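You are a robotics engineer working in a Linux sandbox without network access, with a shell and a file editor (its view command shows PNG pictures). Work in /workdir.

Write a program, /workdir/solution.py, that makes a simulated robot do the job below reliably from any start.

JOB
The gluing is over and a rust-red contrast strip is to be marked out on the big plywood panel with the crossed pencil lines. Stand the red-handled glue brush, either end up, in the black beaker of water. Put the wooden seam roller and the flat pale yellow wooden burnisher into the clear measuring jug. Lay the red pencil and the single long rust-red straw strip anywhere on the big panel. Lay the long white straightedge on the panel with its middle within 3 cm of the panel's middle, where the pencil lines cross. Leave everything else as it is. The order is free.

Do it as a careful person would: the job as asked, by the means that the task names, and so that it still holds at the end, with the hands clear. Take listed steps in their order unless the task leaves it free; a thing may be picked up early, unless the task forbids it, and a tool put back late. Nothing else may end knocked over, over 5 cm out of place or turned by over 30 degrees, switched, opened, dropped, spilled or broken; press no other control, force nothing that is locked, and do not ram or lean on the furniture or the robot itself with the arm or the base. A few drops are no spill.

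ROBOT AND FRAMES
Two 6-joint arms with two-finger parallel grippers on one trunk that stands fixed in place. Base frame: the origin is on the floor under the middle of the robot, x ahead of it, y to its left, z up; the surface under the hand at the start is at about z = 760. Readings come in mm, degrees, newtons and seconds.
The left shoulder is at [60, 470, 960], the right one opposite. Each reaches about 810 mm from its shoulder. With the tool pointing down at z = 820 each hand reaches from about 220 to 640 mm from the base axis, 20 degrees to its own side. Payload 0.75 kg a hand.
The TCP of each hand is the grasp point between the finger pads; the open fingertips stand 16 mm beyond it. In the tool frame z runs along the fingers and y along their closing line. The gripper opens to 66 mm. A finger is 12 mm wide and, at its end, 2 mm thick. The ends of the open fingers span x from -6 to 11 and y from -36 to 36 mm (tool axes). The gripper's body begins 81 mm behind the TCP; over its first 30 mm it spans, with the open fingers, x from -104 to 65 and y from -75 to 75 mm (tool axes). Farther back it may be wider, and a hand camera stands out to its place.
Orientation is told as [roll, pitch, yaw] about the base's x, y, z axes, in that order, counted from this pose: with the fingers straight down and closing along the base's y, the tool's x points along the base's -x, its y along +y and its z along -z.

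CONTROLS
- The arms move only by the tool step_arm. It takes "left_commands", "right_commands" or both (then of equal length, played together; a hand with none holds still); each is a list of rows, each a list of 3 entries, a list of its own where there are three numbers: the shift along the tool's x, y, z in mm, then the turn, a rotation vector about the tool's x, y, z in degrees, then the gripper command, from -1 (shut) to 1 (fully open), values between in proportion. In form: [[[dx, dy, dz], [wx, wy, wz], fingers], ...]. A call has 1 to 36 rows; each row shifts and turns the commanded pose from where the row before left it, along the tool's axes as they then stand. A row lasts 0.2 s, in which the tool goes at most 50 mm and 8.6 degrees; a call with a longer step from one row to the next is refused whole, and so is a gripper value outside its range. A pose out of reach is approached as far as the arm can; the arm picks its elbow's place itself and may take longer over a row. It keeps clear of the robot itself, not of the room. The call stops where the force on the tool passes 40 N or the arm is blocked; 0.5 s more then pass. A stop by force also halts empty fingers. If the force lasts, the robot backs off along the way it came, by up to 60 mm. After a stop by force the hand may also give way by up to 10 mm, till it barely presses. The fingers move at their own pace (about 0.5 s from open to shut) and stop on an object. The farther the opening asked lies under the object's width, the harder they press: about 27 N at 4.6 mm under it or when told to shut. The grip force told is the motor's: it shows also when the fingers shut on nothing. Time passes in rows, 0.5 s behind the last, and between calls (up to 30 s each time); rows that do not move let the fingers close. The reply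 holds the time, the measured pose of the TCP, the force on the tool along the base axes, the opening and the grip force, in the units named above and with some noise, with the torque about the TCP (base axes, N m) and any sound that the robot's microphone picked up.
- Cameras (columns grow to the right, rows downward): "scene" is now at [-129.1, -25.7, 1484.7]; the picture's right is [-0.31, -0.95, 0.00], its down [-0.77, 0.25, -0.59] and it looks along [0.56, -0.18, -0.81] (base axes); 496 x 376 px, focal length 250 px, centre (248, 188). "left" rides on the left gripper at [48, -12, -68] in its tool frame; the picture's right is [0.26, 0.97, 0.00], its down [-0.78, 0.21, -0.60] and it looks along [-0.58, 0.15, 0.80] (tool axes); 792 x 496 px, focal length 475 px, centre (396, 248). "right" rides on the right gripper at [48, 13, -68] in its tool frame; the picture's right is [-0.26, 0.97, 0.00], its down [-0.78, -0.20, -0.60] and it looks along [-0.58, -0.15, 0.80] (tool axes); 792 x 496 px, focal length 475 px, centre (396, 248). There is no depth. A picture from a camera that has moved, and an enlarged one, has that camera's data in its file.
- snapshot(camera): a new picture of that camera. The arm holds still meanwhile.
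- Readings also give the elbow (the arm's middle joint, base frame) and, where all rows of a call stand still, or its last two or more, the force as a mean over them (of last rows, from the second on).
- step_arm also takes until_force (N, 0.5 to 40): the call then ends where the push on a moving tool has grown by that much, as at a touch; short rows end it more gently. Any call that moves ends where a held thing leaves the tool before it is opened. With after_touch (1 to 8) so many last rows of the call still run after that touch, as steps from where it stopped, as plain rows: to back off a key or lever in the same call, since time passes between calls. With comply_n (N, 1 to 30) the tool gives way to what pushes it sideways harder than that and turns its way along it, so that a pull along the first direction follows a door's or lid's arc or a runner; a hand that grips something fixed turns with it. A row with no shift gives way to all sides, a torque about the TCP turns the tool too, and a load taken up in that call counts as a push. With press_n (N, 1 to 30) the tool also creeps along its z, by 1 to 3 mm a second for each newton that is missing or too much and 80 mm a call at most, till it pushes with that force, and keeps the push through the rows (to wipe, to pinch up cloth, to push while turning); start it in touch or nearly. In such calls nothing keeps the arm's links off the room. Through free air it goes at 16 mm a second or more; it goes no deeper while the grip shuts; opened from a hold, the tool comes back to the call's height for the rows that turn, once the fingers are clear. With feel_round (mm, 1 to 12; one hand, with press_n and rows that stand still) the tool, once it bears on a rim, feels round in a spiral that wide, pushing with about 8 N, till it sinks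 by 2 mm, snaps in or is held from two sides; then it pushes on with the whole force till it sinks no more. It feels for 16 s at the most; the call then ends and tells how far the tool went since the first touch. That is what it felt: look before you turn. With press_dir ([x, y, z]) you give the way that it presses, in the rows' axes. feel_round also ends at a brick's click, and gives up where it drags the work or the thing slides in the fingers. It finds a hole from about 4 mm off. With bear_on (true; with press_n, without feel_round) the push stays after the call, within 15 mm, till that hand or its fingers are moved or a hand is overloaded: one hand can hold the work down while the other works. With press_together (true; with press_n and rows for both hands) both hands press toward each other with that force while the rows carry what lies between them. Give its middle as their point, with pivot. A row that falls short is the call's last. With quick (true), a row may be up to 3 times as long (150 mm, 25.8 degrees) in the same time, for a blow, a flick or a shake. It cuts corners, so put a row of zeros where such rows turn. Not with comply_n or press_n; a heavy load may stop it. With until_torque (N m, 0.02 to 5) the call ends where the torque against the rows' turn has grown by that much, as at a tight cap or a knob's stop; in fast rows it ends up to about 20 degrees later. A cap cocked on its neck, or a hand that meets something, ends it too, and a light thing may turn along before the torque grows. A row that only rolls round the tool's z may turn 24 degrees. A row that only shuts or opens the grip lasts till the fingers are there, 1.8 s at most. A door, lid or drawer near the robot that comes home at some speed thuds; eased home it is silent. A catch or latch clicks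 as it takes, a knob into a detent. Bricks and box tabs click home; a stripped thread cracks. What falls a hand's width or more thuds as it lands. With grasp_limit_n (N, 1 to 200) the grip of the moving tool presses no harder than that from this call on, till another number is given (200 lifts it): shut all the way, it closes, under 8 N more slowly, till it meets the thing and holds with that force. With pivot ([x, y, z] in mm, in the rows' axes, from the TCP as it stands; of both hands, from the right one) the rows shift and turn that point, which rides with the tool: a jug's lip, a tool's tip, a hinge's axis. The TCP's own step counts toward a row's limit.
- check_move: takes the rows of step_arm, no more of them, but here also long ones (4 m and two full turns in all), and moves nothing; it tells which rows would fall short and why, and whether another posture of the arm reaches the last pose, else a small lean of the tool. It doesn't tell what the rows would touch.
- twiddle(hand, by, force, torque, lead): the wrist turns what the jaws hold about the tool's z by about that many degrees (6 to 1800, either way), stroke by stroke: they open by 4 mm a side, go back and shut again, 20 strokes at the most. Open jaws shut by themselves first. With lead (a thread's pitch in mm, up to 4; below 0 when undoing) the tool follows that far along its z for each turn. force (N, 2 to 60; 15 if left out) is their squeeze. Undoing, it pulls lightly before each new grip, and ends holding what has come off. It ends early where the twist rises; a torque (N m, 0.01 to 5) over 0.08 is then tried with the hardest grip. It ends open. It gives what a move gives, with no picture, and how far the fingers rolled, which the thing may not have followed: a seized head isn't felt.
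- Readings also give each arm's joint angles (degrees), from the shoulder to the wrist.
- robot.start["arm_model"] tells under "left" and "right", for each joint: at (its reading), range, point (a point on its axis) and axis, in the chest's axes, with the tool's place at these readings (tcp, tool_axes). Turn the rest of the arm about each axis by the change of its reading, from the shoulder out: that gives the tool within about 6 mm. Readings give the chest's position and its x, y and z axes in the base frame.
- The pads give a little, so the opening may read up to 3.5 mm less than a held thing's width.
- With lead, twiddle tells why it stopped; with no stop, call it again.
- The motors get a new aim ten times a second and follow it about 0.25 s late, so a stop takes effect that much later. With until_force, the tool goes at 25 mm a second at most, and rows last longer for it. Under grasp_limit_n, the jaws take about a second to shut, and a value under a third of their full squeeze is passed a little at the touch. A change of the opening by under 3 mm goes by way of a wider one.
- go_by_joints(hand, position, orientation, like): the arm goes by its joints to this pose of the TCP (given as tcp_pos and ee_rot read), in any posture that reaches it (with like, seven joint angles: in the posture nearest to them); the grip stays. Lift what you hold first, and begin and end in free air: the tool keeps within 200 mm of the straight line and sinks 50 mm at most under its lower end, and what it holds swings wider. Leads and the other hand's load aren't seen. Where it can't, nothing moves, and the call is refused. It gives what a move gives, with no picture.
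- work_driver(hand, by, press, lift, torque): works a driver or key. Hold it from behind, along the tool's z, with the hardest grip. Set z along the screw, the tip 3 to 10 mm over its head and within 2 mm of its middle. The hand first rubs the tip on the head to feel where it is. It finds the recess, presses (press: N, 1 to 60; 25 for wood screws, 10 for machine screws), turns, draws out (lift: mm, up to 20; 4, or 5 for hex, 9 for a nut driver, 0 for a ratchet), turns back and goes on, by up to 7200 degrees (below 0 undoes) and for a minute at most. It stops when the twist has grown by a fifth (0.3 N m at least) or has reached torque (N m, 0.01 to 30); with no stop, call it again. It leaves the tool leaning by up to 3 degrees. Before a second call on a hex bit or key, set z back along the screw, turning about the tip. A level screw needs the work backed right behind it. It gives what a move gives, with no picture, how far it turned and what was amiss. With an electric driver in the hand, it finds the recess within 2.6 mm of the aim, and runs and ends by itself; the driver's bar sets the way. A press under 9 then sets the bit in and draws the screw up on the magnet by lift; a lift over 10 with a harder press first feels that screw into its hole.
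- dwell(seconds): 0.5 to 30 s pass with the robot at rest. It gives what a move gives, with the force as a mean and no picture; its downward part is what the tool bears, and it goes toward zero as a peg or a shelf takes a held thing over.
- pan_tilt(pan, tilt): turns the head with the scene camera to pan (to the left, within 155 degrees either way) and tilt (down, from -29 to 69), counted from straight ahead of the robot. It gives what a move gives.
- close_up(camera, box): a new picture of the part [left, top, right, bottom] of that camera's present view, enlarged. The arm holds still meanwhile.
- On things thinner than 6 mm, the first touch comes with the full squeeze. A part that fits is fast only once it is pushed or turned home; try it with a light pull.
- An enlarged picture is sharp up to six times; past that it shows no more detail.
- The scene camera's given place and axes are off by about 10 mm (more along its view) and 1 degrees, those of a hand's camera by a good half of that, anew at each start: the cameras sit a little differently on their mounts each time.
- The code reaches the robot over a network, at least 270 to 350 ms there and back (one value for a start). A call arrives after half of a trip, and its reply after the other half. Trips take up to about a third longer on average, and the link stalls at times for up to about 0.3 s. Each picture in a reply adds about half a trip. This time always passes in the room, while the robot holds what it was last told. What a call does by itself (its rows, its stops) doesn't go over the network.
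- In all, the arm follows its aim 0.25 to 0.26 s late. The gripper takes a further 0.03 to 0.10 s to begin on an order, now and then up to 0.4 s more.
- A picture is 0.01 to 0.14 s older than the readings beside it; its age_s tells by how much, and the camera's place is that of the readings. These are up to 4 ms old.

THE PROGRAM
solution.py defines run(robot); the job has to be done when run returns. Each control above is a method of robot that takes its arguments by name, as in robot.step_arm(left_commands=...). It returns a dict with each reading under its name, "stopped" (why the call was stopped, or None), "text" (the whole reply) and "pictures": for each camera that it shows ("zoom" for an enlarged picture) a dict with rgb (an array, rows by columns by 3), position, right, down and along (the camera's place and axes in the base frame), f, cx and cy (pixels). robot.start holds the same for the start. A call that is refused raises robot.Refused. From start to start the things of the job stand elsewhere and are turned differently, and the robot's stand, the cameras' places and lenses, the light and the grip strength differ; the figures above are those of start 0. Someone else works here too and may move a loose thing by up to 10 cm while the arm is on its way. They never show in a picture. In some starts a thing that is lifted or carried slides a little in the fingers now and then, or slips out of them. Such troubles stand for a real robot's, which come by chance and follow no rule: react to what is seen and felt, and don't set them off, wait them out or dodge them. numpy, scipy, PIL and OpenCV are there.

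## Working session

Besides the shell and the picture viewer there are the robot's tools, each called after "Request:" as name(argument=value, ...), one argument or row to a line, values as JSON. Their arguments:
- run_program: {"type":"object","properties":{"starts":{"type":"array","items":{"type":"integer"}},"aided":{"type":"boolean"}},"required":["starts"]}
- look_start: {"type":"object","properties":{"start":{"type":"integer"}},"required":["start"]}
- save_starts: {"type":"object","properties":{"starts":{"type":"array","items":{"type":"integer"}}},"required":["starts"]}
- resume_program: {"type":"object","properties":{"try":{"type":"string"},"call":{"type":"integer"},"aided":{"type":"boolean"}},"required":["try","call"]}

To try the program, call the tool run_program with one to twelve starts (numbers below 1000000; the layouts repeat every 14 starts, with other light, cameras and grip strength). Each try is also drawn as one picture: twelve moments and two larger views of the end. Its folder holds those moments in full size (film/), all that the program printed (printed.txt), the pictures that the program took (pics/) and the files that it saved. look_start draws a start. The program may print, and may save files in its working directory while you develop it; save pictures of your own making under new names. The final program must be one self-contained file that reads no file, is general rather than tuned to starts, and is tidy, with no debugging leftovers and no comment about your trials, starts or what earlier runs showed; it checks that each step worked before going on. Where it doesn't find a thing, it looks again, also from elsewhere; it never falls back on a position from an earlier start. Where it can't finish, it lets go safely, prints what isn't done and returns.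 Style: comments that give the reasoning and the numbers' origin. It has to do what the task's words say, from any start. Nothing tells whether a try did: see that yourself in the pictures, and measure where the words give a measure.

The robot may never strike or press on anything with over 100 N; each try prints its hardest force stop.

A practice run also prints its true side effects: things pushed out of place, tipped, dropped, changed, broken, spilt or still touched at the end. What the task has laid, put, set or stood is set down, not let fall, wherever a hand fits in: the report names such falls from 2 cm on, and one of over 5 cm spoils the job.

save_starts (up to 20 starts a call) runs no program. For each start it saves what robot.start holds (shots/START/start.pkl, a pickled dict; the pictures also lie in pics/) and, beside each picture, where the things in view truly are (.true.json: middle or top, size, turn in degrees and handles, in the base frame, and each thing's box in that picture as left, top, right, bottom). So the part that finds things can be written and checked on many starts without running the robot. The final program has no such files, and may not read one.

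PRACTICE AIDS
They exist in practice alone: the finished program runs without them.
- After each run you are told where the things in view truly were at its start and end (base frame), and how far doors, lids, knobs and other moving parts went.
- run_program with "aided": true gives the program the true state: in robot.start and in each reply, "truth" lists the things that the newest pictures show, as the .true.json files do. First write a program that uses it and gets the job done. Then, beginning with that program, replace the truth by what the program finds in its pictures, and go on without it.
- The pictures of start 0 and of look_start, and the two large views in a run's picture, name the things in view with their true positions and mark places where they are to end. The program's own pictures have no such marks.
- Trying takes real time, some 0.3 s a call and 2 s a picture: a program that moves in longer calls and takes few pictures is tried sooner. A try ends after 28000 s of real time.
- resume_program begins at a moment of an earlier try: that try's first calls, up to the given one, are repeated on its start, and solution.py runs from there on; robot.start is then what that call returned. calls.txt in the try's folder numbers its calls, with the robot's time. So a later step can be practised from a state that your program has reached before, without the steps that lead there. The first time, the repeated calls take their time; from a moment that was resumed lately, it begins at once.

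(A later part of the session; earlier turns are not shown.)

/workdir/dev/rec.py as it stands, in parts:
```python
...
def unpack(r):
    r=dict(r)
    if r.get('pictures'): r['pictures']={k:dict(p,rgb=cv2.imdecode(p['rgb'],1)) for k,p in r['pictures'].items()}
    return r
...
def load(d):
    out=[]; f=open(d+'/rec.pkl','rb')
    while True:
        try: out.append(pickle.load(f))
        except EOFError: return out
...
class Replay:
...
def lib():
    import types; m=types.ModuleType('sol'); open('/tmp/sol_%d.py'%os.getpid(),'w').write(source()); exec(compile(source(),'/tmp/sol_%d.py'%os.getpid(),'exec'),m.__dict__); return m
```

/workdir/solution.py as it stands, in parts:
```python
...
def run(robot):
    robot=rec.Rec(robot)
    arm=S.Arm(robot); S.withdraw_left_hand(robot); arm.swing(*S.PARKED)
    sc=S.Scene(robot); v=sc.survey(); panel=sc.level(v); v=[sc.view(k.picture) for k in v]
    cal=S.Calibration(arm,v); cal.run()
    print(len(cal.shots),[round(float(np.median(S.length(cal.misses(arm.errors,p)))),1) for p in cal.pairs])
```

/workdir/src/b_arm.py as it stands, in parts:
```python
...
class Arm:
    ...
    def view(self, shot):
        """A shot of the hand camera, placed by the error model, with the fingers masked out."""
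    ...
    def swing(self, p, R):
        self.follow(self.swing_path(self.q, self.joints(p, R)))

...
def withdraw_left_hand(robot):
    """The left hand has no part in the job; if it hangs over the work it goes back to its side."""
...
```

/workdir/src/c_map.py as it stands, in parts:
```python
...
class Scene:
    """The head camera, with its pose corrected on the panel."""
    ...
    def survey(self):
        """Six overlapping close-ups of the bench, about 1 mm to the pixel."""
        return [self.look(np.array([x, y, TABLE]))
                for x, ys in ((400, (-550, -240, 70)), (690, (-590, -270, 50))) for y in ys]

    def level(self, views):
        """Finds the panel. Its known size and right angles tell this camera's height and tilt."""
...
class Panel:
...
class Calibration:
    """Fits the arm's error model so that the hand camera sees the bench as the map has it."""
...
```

```bash
cd /workdir && cat src/c_map.py; cat dev/rec.py; cat solution.py; cat dev/vis.py dev/mont.py
```

```text
# ---------------------------------------------------------------- the map and the arm's errors

class Scene:
    """The head camera, with its pose corrected on the panel."""

    def __init__(self, robot):
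        self.robot = robot
        self.rise, self.tilt = 0.0, np.eye(3)
        # The head stays like this throughout, so that one correction holds for all pictures.
        robot.pan_tilt(pan=-12, tilt=48)
        self.whole = robot.snapshot(camera='scene')['pictures']['scene']

    def view(self, picture):
        told = View(picture)
        return View(picture, told.place + self.rise * UP, self.tilt @ told.axes)

    def look(self, point, half_width=200):
        whole = self.view(self.whole)
        h, w = whole.rgb.shape[:2]
        half = whole.f * half_width / ((point - whole.place) @ whole.axes[:, 2]) * np.array([1, h / w])
        middle = np.clip(whole.pixel(point), half, np.array([w, h]) - half - 1)
        box = [int(round(v)) for v in np.r_[middle - half, middle + half]]
        return self.view(self.robot.close_up(camera='scene', box=box)['pictures']['zoom'])

    def survey(self):
        """Six overlapping close-ups of the bench, about 1 mm to the pixel."""
        return [self.look(np.array([x, y, TABLE]))
                for x, ys in ((400, (-550, -240, 70)), (690, (-590, -270, 50))) for y in ys]

    def level(self, views):
        """Finds the panel. Its known size and right angles tell this camera's height and tilt."""
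        grid = Grid(BENCH_LOW, BENCH_HIGH, 4)
        rgb, seen = grid.drape(views, PANEL)
        r, g, b = rgb.transpose(2, 0, 1)
        vote = -1.0 * (seen & (rgb.mean(2) < 110))
        vote[(r > 150) & (b > 0.62 * r) & (b < 0.93 * r) & (g - b < 0.62 * (r - b))] = 1
        best = (-np.inf,)
        for angle in range(0, 180, 2):
            shape = np.zeros((131, 131), np.float32)
            for rim, value in ((12, -0.7), (0, 1)):
                size = tuple((np.array(PANEL_HALF) + rim) * 2 / grid.step)
                corners = np.rint(16 * cv2.boxPoints(((65, 65), size, angle))).astype(np.int32)
                cv2.fillConvexPoly(shape, corners, value, shift=4)
            score = cv2.filter2D(vote.astype(np.float32), -1, shape, borderType=cv2.BORDER_CONSTANT)
            best = max(best, (score.max(), cv2.minMaxLoc(score)[3], angle))
        x = np.r_[grid.place(best[1]), best[2], 0, 0, 0]       # middle, angle, rise, two tilts
        origin = View(self.whole).place
        for reach in (30, 18, 10, 8):
            rays, sides = panel_edges([self.view(v.picture) for v in views], x[:2], x[2], reach)
            if np.bincount(sides, minlength=4).min() < (3 if reach < 15 else 0) or len(sides) < 40:
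                raise Setback('the panel is not to be seen')
            rays = rays @ self.tilt
            spread = np.array([20, 2, 2] if reach < 15 else [3, 0.2, 0.2])

            def misfit(x):
                edge = along_ray(origin + x[3] * UP, rays @ turn([x[4], x[5], 0]).T, PANEL)[:, :2]
                out = ((edge - x[:2]) * unit(x[2] + 90 * sides)).sum(1) - np.take(PANEL_HALF, sides % 2)
                return np.r_[out, x[3:] / spread]

            x = least_squares(misfit, x, loss='soft_l1', f_scale=0.5).x
            self.rise, self.tilt = x[3], turn([x[4], x[5], 0])
        return Panel(x[:2], x[2])


class Panel:
    def __init__(self, middle, angle):
        self.middle, self.angle = middle, angle

    def inset(self, points):
        """How far points lie inside the panel's edge; below 0 outside."""
        own = (np.asarray(points)[..., :2] - self.middle) @ np.array([unit(self.angle), unit(self.angle + 90)]).T
        return (np.array(PANEL_HALF) - np.abs(own)).min(-1)

    def floor(self, points):
        return np.where(self.inset(points) > 0, PANEL, TABLE)


def panel_edges(views, middle, angle, reach):
    """Rays through the panel's top edge, where bare wood gives way to the dark bench, and their sides."""
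    rays, sides = [], []
    across = np.arange(-reach, reach, 0.25)
    for side in range(4):
        out, along = unit(angle + 90 * side), unit(angle + 90 * side + 90)
        stations = np.arange(12 - PANEL_HALF[1 - side % 2], PANEL_HALF[1 - side % 2] - 11, 6)
        points = at_height(middle + out * (PANEL_HALF[side % 2] + across[:, None])
                           + along * stations[:, None, None], PANEL)
        for view in views:
            pixels = view.pixel(points)
            colours = sample(view.rgb.astype(np.float32), pixels)
            for i in np.nonzero((view.margin(pixels) > 2).all(1))[0]:
                level = colours[i].mean(1)
                wood = np.median(level[:12])
                r, _, b = colours[i, :12].mean(0)
                if wood < 120 or level[:12].std() > 6 or level[-8:].mean() > 0.45 * wood or not 0.6 < b / r < 0.93:
                    continue
                # The first fall in brightness is the top edge; the plywood's side may follow it.
                near = np.abs(np.arange(len(level)) - np.argmax(level < 0.86 * wood)) <= 6
                weight = np.clip(-np.gradient(level), 0, None) ** 2 * near
                rays.append(weight @ points[i] / weight.sum() - view.place)
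                sides.append(side)
    return np.array(rays), np.array(sides, int)


def bench_grain(grid, views):
    """The dark bench top's mottling at unit contrast, and where it is to be seen."""
    rgb, seen = grid.drape(views, TABLE, [blur(v.rgb, 1.1) for v in views])
    bare = seen & ~grow((np.ptp(rgb, axis=2) > 22) | (rgb.mean(2) > 115), 5 / grid.step)
    # Seen at less than 30 degrees the mottling is too smeared to match.
    bare &= length(grid.xy - views[0].place[:2]) < 1.8 * (views[0].place[2] - TABLE)

    def mean(image, mm):
        return blur(image * bare, mm / grid.step) / (blur(bare, mm / grid.step) + 1e-4)

    level = np.log(rgb.mean(2) + 4)
    detail = mean(level, 1.5) - mean(level, 12)
    return (detail / np.sqrt(mean(detail ** 2, 18) + 1e-5) * bare).astype(np.float32), bare


class Calibration:
    """Fits the arm's error model so that the hand camera sees the bench as the map has it."""

    # TCP, then the arguments of pointing(). These poses bend every joint both ways and show
    # the bench from all sides; the fingertips stay over 220 mm above it.
    POSES = [((330, -520, 1050), 0, 0, 0), ((520, -350, 1010), -80, 25, 60), ((470, -200, 1020), -25, 25, -10),
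             ((410, -130, 1030), 25, 0, 0), ((340, -30, 1040), 55, 10, 100), ((450, -40, 1010), 140, 25, 60),
             ((300, -230, 1060), 95, 0, 0), ((520, -430, 1010), 150, 10, 0), ((400, -580, 1010), 75, 20, -60),
             ((300, -330, 1010), -15, 20, 130), ((330, -420, 1000), -60, 0, 0)]

    def __init__(self, arm, views):
        self.arm = arm
        self.grid = Grid(np.array(BENCH_LOW) - 100, np.array(BENCH_HIGH) + 100, 2)
        self.grain, self.bare = bench_grain(self.grid, views)
        self.shots, self.pairs = [], []

    def match(self, shot, half, reach):
        """Pixels of a shot, and the places on the map where their patches of bench lie."""
        view = self.arm.view(shot)
        grain, bare = bench_grain(self.grid, [view])
        seen, found = [], []
        edge = half + reach
        for y in range(edge, self.grid.shape[0] - edge, 12):
            for x in range(edge, self.grid.shape[1] - edge, 12):
                patch = np.s_[y - half:y + half + 1, x - half:x + half + 1]
                if not bare[y, x] or bare[patch].mean() < 0.6 or self.bare[patch].mean() < 0.4:
                    continue
                score = cv2.matchTemplate(self.grain[y - edge:y + edge + 1, x - edge:x + edge + 1],
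                                          grain[patch], cv2.TM_CCORR_NORMED)
                _, peak, _, (i, j) = cv2.minMaxLoc(score)
                if peak < 0.35 or not (0 < i < 2 * reach and 0 < j < 2 * reach):
                    continue
                fine = [(a - c) / (2 * (a - 2 * b + c) - 1e-9) for a, b, c in (score[j, i - 1:i + 2], score[j - 1:j + 2, i])]
                middle = np.argwhere(bare[patch]).mean(0)[::-1] + [x - half, y - half]
                seen.append(middle)
                found.append(middle + [i - reach, j - reach] + fine)
        if len(seen) < 10:
            return None
        seen, found = self.grid.place(seen), self.grid.place(found)
        # True matches all agree on one mapping of the plane.
        agree = cv2.findHomography(seen, found, cv2.RANSAC, 3.0 if reach > 10 else 1.5)[1]
        if agree is None or agree.sum() < 10:
            return None
        agree = agree[:, 0] > 0
        return shot[1], view.ray(view.pixel(at_height(seen[agree], TABLE))) @ view.axes, found[agree]

    def misses(self, errors, pair):
        q, rays, found = pair
        place, axes = self.arm.camera_pose(q, errors)
        return along_ray(place, rays @ axes.T, TABLE)[:, :2] - found

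    def fit(self, scale):
        """Returns how many shots the model explains to 1.5 mm."""
        def misfit(errors):
            # The patches of one shot overlap and share its errors, so a shot counts as about 20 of them.
            each = [self.misses(errors, pair).ravel() * min(1, np.sqrt(20 / len(pair[2]))) for pair in self.pairs]
            return np.concatenate(each + [0.5 * errors / Arm.SPREAD])

        self.arm.errors = least_squares(misfit, self.arm.errors, loss='cauchy', f_scale=scale).x
        return sum(np.median(length(self.misses(self.arm.errors, pair))) < 1.5 for pair in self.pairs)

    def solve(self):
        # The first search covers the 6 degrees that the hand may be off; later ones only refine.
        for half, reach, scale in ((22, 26, 5.0), (20, 12, 2.0), (16, 4, 0.7)):
            self.pairs = [pair for pair in (self.match(shot, half, reach) for shot in self.shots) if pair]
            good = self.fit(scale) if self.pairs else 0
        return good

    def run(self):
        for shift in ((0, 0, 0), (-30, 25, 30)):       # a second round, from elsewhere, if need be
            for p, *orientation in self.POSES:
                self.arm.swing(np.add(p, shift), pointing(*orientation))
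                self.shots.append(self.arm.shoot())
            if self.solve() >= 6:
                return
        raise Setback('the hand camera could not be matched to the bench')

import pickle,cv2,numpy as np,glob,os
def pack(r):
    r=dict(r)
    if r.get('pictures'): r['pictures']={k:dict(p,rgb=cv2.imencode('.png',p['rgb'])[1]) for k,p in r['pictures'].items()}
    return r
def unpack(r):
    r=dict(r)
    if r.get('pictures'): r['pictures']={k:dict(p,rgb=cv2.imdecode(p['rgb'],1)) for k,p in r['pictures'].items()}
    return r
class Rec:
    def __init__(s,robot):
        s.r=robot; s.start=robot.start; s.Refused=robot.Refused; s.f=open('rec.pkl','wb'); s.n=0; pickle.dump(('start',{},pack(robot.start)),s.f)
    def __getattr__(s,name):
        def call(**k):
            r=getattr(s.r,name)(**k); s.n+=1; s.last=r; pickle.dump((name,k,pack(r)),s.f); s.f.flush(); return r
        return call
def load(d):
    out=[]; f=open(d+'/rec.pkl','rb')
    while True:
        try: out.append(pickle.load(f))
        except EOFError: return out
class End(BaseException): pass
class Replay:
    class Refused(Exception): pass
    def __init__(s,d): s.log=load(d); s.start=unpack(s.log[0][2]); s.n=0
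    def __getattr__(s,name):
        def call(**k):
            s.n+=1
            if s.n>=len(s.log): raise End('end of record')
            if s.log[s.n][0]!=name: raise End(f'diverged at {s.n}: {name} vs {s.log[s.n][0]}')
            s.last=unpack(s.log[s.n][2]); return s.last
        return call
def source(): return ''.join(open(f).read() for f in sorted(glob.glob('/workdir/src/*.py')))
def lib():
    import types; m=types.ModuleType('sol'); open('/tmp/sol_%d.py'%os.getpid(),'w').write(source()); exec(compile(source(),'/tmp/sol_%d.py'%os.getpid(),'exec'),m.__dict__); return m
import sys; sys.path.insert(0,'/workdir/dev')
import rec,numpy as np
S=rec.lib()
def run(robot):
    robot=rec.Rec(robot)
    arm=S.Arm(robot); S.withdraw_left_hand(robot); arm.swing(*S.PARKED)
    sc=S.Scene(robot); v=sc.survey(); panel=sc.level(v); v=[sc.view(k.picture) for k in v]
    cal=S.Calibration(arm,v); cal.run()
    print(len(cal.shots),[round(float(np.median(S.length(cal.misses(arm.errors,p)))),1) for p in cal.pairs])
import numpy as np, cv2
from scipy.optimize import least_squares
from scipy.spatial.transform import Rotation as Rot
TABLE=760.; PANEL=769.
def rv(v): return Rot.from_rotvec(np.radians(v)).as_matrix()
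class Cam:
    def __init__(s,pic,pos=None,R=None):
        s.pic=pic; s.rgb=pic['rgb']; s.f=pic['f']; s.c=np.array([pic['cx'],pic['cy']])-0.5
        s.pos=np.array(pic['position'],float) if pos is None else pos
        s.R=Rot.from_matrix(np.array([pic['right'],pic['down'],pic['along']]).T).as_matrix() if R is None else R
    def moved(s,e): return Cam(s.pic,s.pos+e[:3],rv(e[3:6])@s.R)
    def proj(s,P):
        d=(np.asarray(P,float)-s.pos)@s.R
        return s.c+s.f*d[...,:2]/np.maximum(d[...,2:],1e-3)
    def ray(s,u):
        u=(np.asarray(u,float)-s.c)/s.f
        return np.concatenate([u,np.ones_like(u[...,:1])],-1)@s.R.T
    def hit(s,u,z):
        d=s.ray(u); return s.pos+d*((np.asarray(z)-s.pos[2])/d[...,2])[...,None]
class Grid:
    def __init__(s,lo,hi,res):
        s.lo=np.array(lo,float); s.res=res; n=np.ceil((np.array(hi)-s.lo)/res).astype(int); s.shape=(n[1],n[0])
        s.xy=np.stack(np.meshgrid(np.arange(n[0]),np.arange(n[1])),-1)*res+s.lo
    def px(s,p): return (np.asarray(p)[...,:2]-s.lo)/s.res
    def mm(s,u): return np.asarray(u)*s.res+s.lo
def lay(cam,grid,z,img=None,ok=None):
    P=np.dstack([grid.xy,np.broadcast_to(z,grid.shape)]); u=cam.proj(P).astype(np.float32)
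    img=cam.rgb if img is None else img; h,w=img.shape[:2]
    edge=np.minimum(np.minimum(u[...,0],w-1-u[...,0]),np.minimum(u[...,1],h-1-u[...,1]))
    u=np.clip(u,-5,2000)
    if ok is not None: edge=edge*cv2.remap(ok.astype(np.uint8),u,None,cv2.INTER_NEAREST)
    return cv2.remap(img,u,None,cv2.INTER_LINEAR),edge
def mosaic(cams,grid,z):
    acc=np.zeros(grid.shape+(3,),np.float32); W=np.zeros(grid.shape,np.float32)
    for c in cams:
        im,e=lay(c,grid,z); w=np.clip(e,0,None)**2; acc+=im*w[...,None]; W+=w
    return acc/np.maximum(W,1e-6)[...,None],W>1
def show(im): return np.ascontiguousarray(np.clip(im,0,255).astype(np.uint8).transpose(1,0,2)[::-1,::-1,::-1])
def unit(a): return np.array([np.cos(np.radians(a)),np.sin(np.radians(a))])
def sample(img,u):
    u=np.asarray(u,np.float32); sh=u.shape[:-1]
    o=cv2.remap(img,u.reshape(sh[0],-1,2),None,cv2.INTER_LINEAR,borderMode=cv2.BORDER_REPLICATE); return o.reshape(sh+img.shape[2:])
def panel_edges(cams,c,a,reach=14):
    out=[]
    t=np.arange(-reach,reach,.25)
    for side in range(4):
        n=unit(a+90*side); d=unit(a+90*side+90); h,l=(200,125) if side%2==0 else (125,200)
        P=c+n*h+np.arange(-l+12,l-11,6)[:,None,None]*d+t[:,None]*n
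        P=np.dstack([P,np.full(P.shape[:2],PANEL)])
        for k,cam in enumerate(cams):
            u=cam.proj(P); H,W=cam.rgb.shape[:2]
            ins=((u>2)&(u<[W-3,H-3])).all((1,2))
            v=sample(cam.rgb.astype(np.float32),u)
            for i in np.nonzero(ins)[0]:
                p=v[i].mean(1); top=np.median(p[:12]); r,g,b=v[i,:12].mean(0)
                if top<120 or p[:12].std()>6 or p[-8:].mean()>.45*top or not(.6<b/r<.93): continue
                j=np.argmax(p<.86*top); gr=-np.gradient(p); w=np.clip(gr[max(j-6,0):j+7],0,None)**2
                jj=(w*np.arange(max(j-6,0),j+7)[:len(w)]).sum()/w.sum()
                out.append((k,side,*cam.proj(P[i,0]+(P[i,1]-P[i,0])*jj)))
    return np.array(out)
def fit_panel(cams,c,a):
    e=np.zeros(6); c,a=rough_panel(cams); x=np.array([*c,a,0,0,0.])
    for reach in (30,18,10,8):
        E=panel_edges([k.moved(e) for k in cams],x[:2],x[2],reach)
        D=np.array([cams[int(k)].ray(u) for k,_,*u in E]); side=E[:,1]
        def res(x):
            d=D@rv([x[4],x[5],0]).T; o=cams[0].pos+[0,0,x[3]]
            P=(o+d*((PANEL-o[2])/d[:,2:]))[:,:2]-x[:2]
            return np.r_[(P*unit(x[2]+90*side).T).sum(1)-np.where(side%2==0,200,125),x[3]/(20 if reach<15 else 3),x[4:]/(2 if reach<15 else .2)]
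        s=least_squares(res,x,loss='soft_l1',f_scale=.5); x=s.x; e=np.array([0,0,x[3],x[4],x[5],0])
    return x,e,np.median(abs(s.fun)),np.bincount(side.astype(int))

def rough_panel(cams):
    g=Grid((150,-700),(1000,400),4.); m,ok=mosaic(cams,g,PANEL); r,gr,b=m.transpose(2,0,1)
    s=np.where(m.mean(2)<110,-1.,0).astype(np.float32)*ok; s[(r>150)&(b>.62*r)&(b<.9*r)&(gr-b<(r-b)*.62)]=1
    best=(-1e9,)
    for a in range(0,180,2):
        k=np.zeros((131,131),np.float32)
        for d,v in ((24,-.7),(0,1)):
            cv2.fillConvexPoly(k,np.round(cv2.boxPoints(((65,65),((400+d)/4,(250+d)/4),a))*16).astype(np.int32),v,shift=4)
        _,v,_,u=cv2.minMaxLoc(cv2.filter2D(s,-1,k,borderType=cv2.BORDER_CONSTANT))
        best=max(best,(v,u,a))
    return g.mm(best[1]),best[2]
import cv2,numpy as np,sys
def mont(ims,cols):
    h=max(i.shape[0] for i in ims); w=max(i.shape[1] for i in ims)
    rows=(len(ims)+cols-1)//cols
    o=np.zeros((rows*h,cols*w,3),np.uint8)
    for k,i in enumerate(ims): o[k//cols*h:k//cols*h+i.shape[0],k%cols*w:k%cols*w+i.shape[1]]=i
    return o
if __name__=='__main__':
    out=sys.argv[1]; cols=int(sys.argv[2]); sc=float(sys.argv[3])
    ims=[]
    for f in sys.argv[4:]:
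        i=cv2.imread(f); i=cv2.resize(i,None,fx=sc,fy=sc,interpolation=cv2.INTER_AREA if sc<1 else cv2.INTER_CUBIC)
        cv2.putText(i,f[-28:],(4,14),0,0.45,(0,255,255),1); ims.append(i)
    cv2.imwrite(out,mont(ims,cols))
```

View /workdir/start0/pics/000_scene.png

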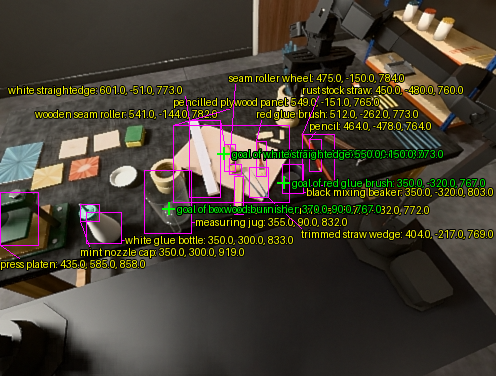

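```bash
cd /workdir && ls runs runs/006_start22 shots/0 shots/0/pics; cat dev/summ.py; python3 - <<'E'
import json
d=json.load(open('shots/0/pics/000_scene.true.json'))
print(json.dumps(d)[:3500])
E
```

```text
runs:
002_start11
003_start0
004_start0
005_start0
005_start1
005_start12
005_start3
006_start22
006_start25
006_start29
006_start33
006_start35
006_start38
006_start40

runs/006_start22:
calls.txt
film
film.png
pics
printed.txt
rec.pkl
solution.py

shots/0:
pics
start.pkl

shots/0/pics:
000_left.json
000_left.png
000_left.true.json
000_right.json
000_right.png
000_right.true.json
000_scene.json
000_scene.png
000_scene.true.json
import json,pickle,sys
for s in range(20):
    st=pickle.load(open(f'shots/{s}/start.pkl','rb'))
    T={}
    for c in ['scene','left','right']:
        for t in json.load(open(f'shots/{s}/pics/000_{c}.true.json'))['things']: T[t['name']]=t
    print('---',s, st['left_tcp_pos'],st['right_tcp_pos'],st['head pan, tilt'],st['chest position'], st['pictures']['scene']['f'],st['pictures']['right']['f'])
    for n in sorted(T):
        t=T[n]
        if n.startswith('press p') or 'wheel' in n or 'cap' in n: continue
        print('  ',n[:18].ljust(18),t['centre'],t.get('size',''),t.get('yaw',''),t.get('tilt',''),t.get('foot_top_z',''),t.get('handles',''),t.get('corners',''))
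{"time_s": 0.0, "things": [{"name": "red glue brush", "centre": [512.0, -262.0, 773.0], "size": [181.0, 21.0, 8.0], "yaw": 168.0, "tilt": 0, "foot_top_z": [769.0, 777.0], "box": [256, 141, 266, 176]}, {"name": "black mixing beaker", "centre": [350.0, -320.0, 803.0], "size": [72.0, 70.0, 85.0], "yaw": 90.0, "tilt": 0, "foot_top_z": [760.0, 845.0], "box": [282, 164, 303, 193]}, {"name": "wooden seam roller", "centre": [541.0, -144.0, 782.0], "size": [38.0, 137.0, 26.0], "yaw": 90.0, "tilt": 1, "foot_top_z": [768.0, 796.0], "box": [224, 144, 235, 171]}, {"name": "measuring jug", "centre": [355.0, 90.0, 832.0], "size": [173.0, 120.0, 145.0], "yaw": 180.0, "tilt": 0, "foot_top_z": [760.0, 905.0], "handles": [[275.0, 90.0, 840.0]], "box": [144, 170, 191, 233]}, {"name": "boxwood burnisher", "centre": [367.0, -132.0, 772.0], "size": [151.0, 26.0, 9.0], "yaw": 160.0, "tilt": 6, "foot_top_z": [759.0, 784.0], "box": [234, 176, 243, 214]}, {"name": "pencil", "centre": [464.0, -478.0, 764.0], "size": [172.0, 8.0, 8.0], "yaw": 168.0, "tilt": 4, "foot_top_z": [760.0, 768.0], "box": [309, 139, 321, 171]}, {"name": "pencilled plywood panel", "centre": [549.0, -151.0, 765.0], "size": [250.0, 402.0, 9.0], "yaw": 135.0, "tilt": 0, "foot_top_z": [760.0, 769.0], "box": [173, 125, 289, 202]}, {"name": "rust stock straw", "centre": [450.0, -480.0, 760.0], "corners": [[310.0, -473.0, 760.0], [310.0, -482.0, 760.0], [590.0, -488.0, 761.0], [590.0, -479.0, 762.0]], "top_z": 762.0, "own_corners": [[590.0, -479.0, 762.0], [310.0, -473.0, 760.0], [310.0, -482.0, 760.0], [590.0, -488.0, 761.0]], "lies_open": 1.0, "box": [302, 134, 334, 185]}, {"name": "white straightedge", "centre": [601.0, -51.0, 773.0], "size": [40.0, 418.0, 8.0], "yaw": 90.0, "tilt": 0, "foot_top_z": [769.0, 777.0], "box": [189, 120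, 220, 197]}, {"name": "press hand wheel", "centre": [441.0, 585.0, 1016.0], "moves": "turns", "axis": [0.0, 0.0, -1.0], "pivot": [435.0, 585.0, 1022.0], "now": 0.0, "shut_open": [0.0, 2088.0]}, {"name": "mint nozzle cap", "centre": [350.0, 300.0, 919.0], "size": [42.0, 42.0, 52.0], "yaw": 90.0, "tilt": 0, "foot_top_z": [893.0, 945.0], "box": [80, 204, 99, 221]}, {"name": "press platen", "centre": [435.0, 585.0, 858.0], "moves": "slides", "axis": [0.0, 0.0, -1.0], "now": 0.0, "shut_open": [0.0, 58.0], "box": [0, 192, 38, 245]}, {"name": "white glue bottle", "centre": [350.0, 300.0, 833.0], "size": [71.0, 71.0, 146.0], "yaw": 90.0, "tilt": 0, "foot_top_z": [760.0, 906.0], "box": [86, 212, 121, 243]}, {"name": "trimmed straw wedge", "centre": [404.0, -217.0, 769.0], "corners": [[329.0, -222.0, 769.0], [330.0, -231.0, 769.0], [478.0, -208.0, 769.0], [478.0, -207.0, 769.0]], "top_z": 769.0, "own_corners": [[478.0, -207.0, 769.0], [329.0, -222.0, 769.0], [330.0, -231.0, 769.0], [478.0, -208.0, 769.0]], "lies_open": 1.0, "box": [249, 167, 268, 197]}, {"name": "seam roller wheel", "centre": [475.0, -150.0, 784.0], "moves": "turns", "axis": [0.0, 1.0, 0.0], "pivot": [475.0, -150.0, 784.0], "now": -2.9, "shut_open": [0.0, 360.0], "box": [229, 164, 241, 174]}]}
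```

```bash
cd /workdir && cat > dev/cache.py <<'E'
import sys,pickle,glob,os; sys.path.insert(0,'/workdir/dev')
import rec,numpy as np,cv2,json
S=rec.lib()
def build(d):
    robot=rec.Replay(d)
    arm=S.Arm(robot); S.withdraw_left_hand(robot); arm.swing(*S.PARKED)
    sc=S.Scene(robot); v=sc.survey(); panel=sc.level(v); v=[sc.view(k.picture) for k in v]
    cal=S.Calibration(arm,v); cal.run()
    n=int(d.split('start')[-1])
    enc=lambda p:dict(p,rgb=cv2.imencode('.png',p['rgb'])[1])
    pickle.dump(dict(dir=d,rise=sc.rise,tilt=sc.tilt,whole=enc(sc.whole),zooms=[enc(k.picture) for k in v],panel=(panel.middle,panel.angle),errors=arm.errors,shots=[(enc(s[0]),)+s[1:] for s in cal.shots]),open(f'/workdir/dev/c{n}.pkl','wb'))
class C: pass
def get(n):
    D=pickle.load(open(f'/workdir/dev/c{n}.pkl','rb')); dec=lambda p:dict(p,rgb=cv2.imdecode(p['rgb'],1))
    c=C(); robot=C(); robot.start=rec.unpack(pickle.load(open(D['dir']+'/rec.pkl','rb'))[2]); c.robot=robot
    c.arm=S.Arm(robot); c.arm.errors=D['errors']
    c.scene=S.Scene.__new__(S.Scene); c.scene.rise=D['rise']; c.scene.tilt=D['tilt']; c.scene.whole=dec(D['whole'])
    c.views=[c.scene.view(dec(p)) for p in D['zooms']]; c.panel=S.Panel(*D['panel'])
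    c.shots=[(dec(s[0]),)+s[1:] for s in D['shots']]; c.hand=[c.arm.view(s) for s in c.shots]
    T={}
    for cam in ['scene','left','right']:
        for t in json.load(open(f'/workdir/shots/{n%14}/pics/000_{cam}.true.json'))['things']: T[t['name']]=t
    c.truth=T
    return c
def have(): return sorted(int(os.path.basename(f)[1:-4]) for f in glob.glob('/workdir/dev/c[0-9]*.pkl'))
if __name__=='__main__':
    for d in sys.argv[1:]: build(os.path.abspath(d))
E
time python3 dev/cache.py runs/006_start*; ls dev/c*.pkl
```

```text
dev/c22.pkl
dev/c25.pkl
dev/c29.pkl
dev/c33.pkl
dev/c35.pkl
dev/c38.pkl
dev/c40.pkl
real	0m34.851s
user	0m36.987s
sys	0m2.492s
```

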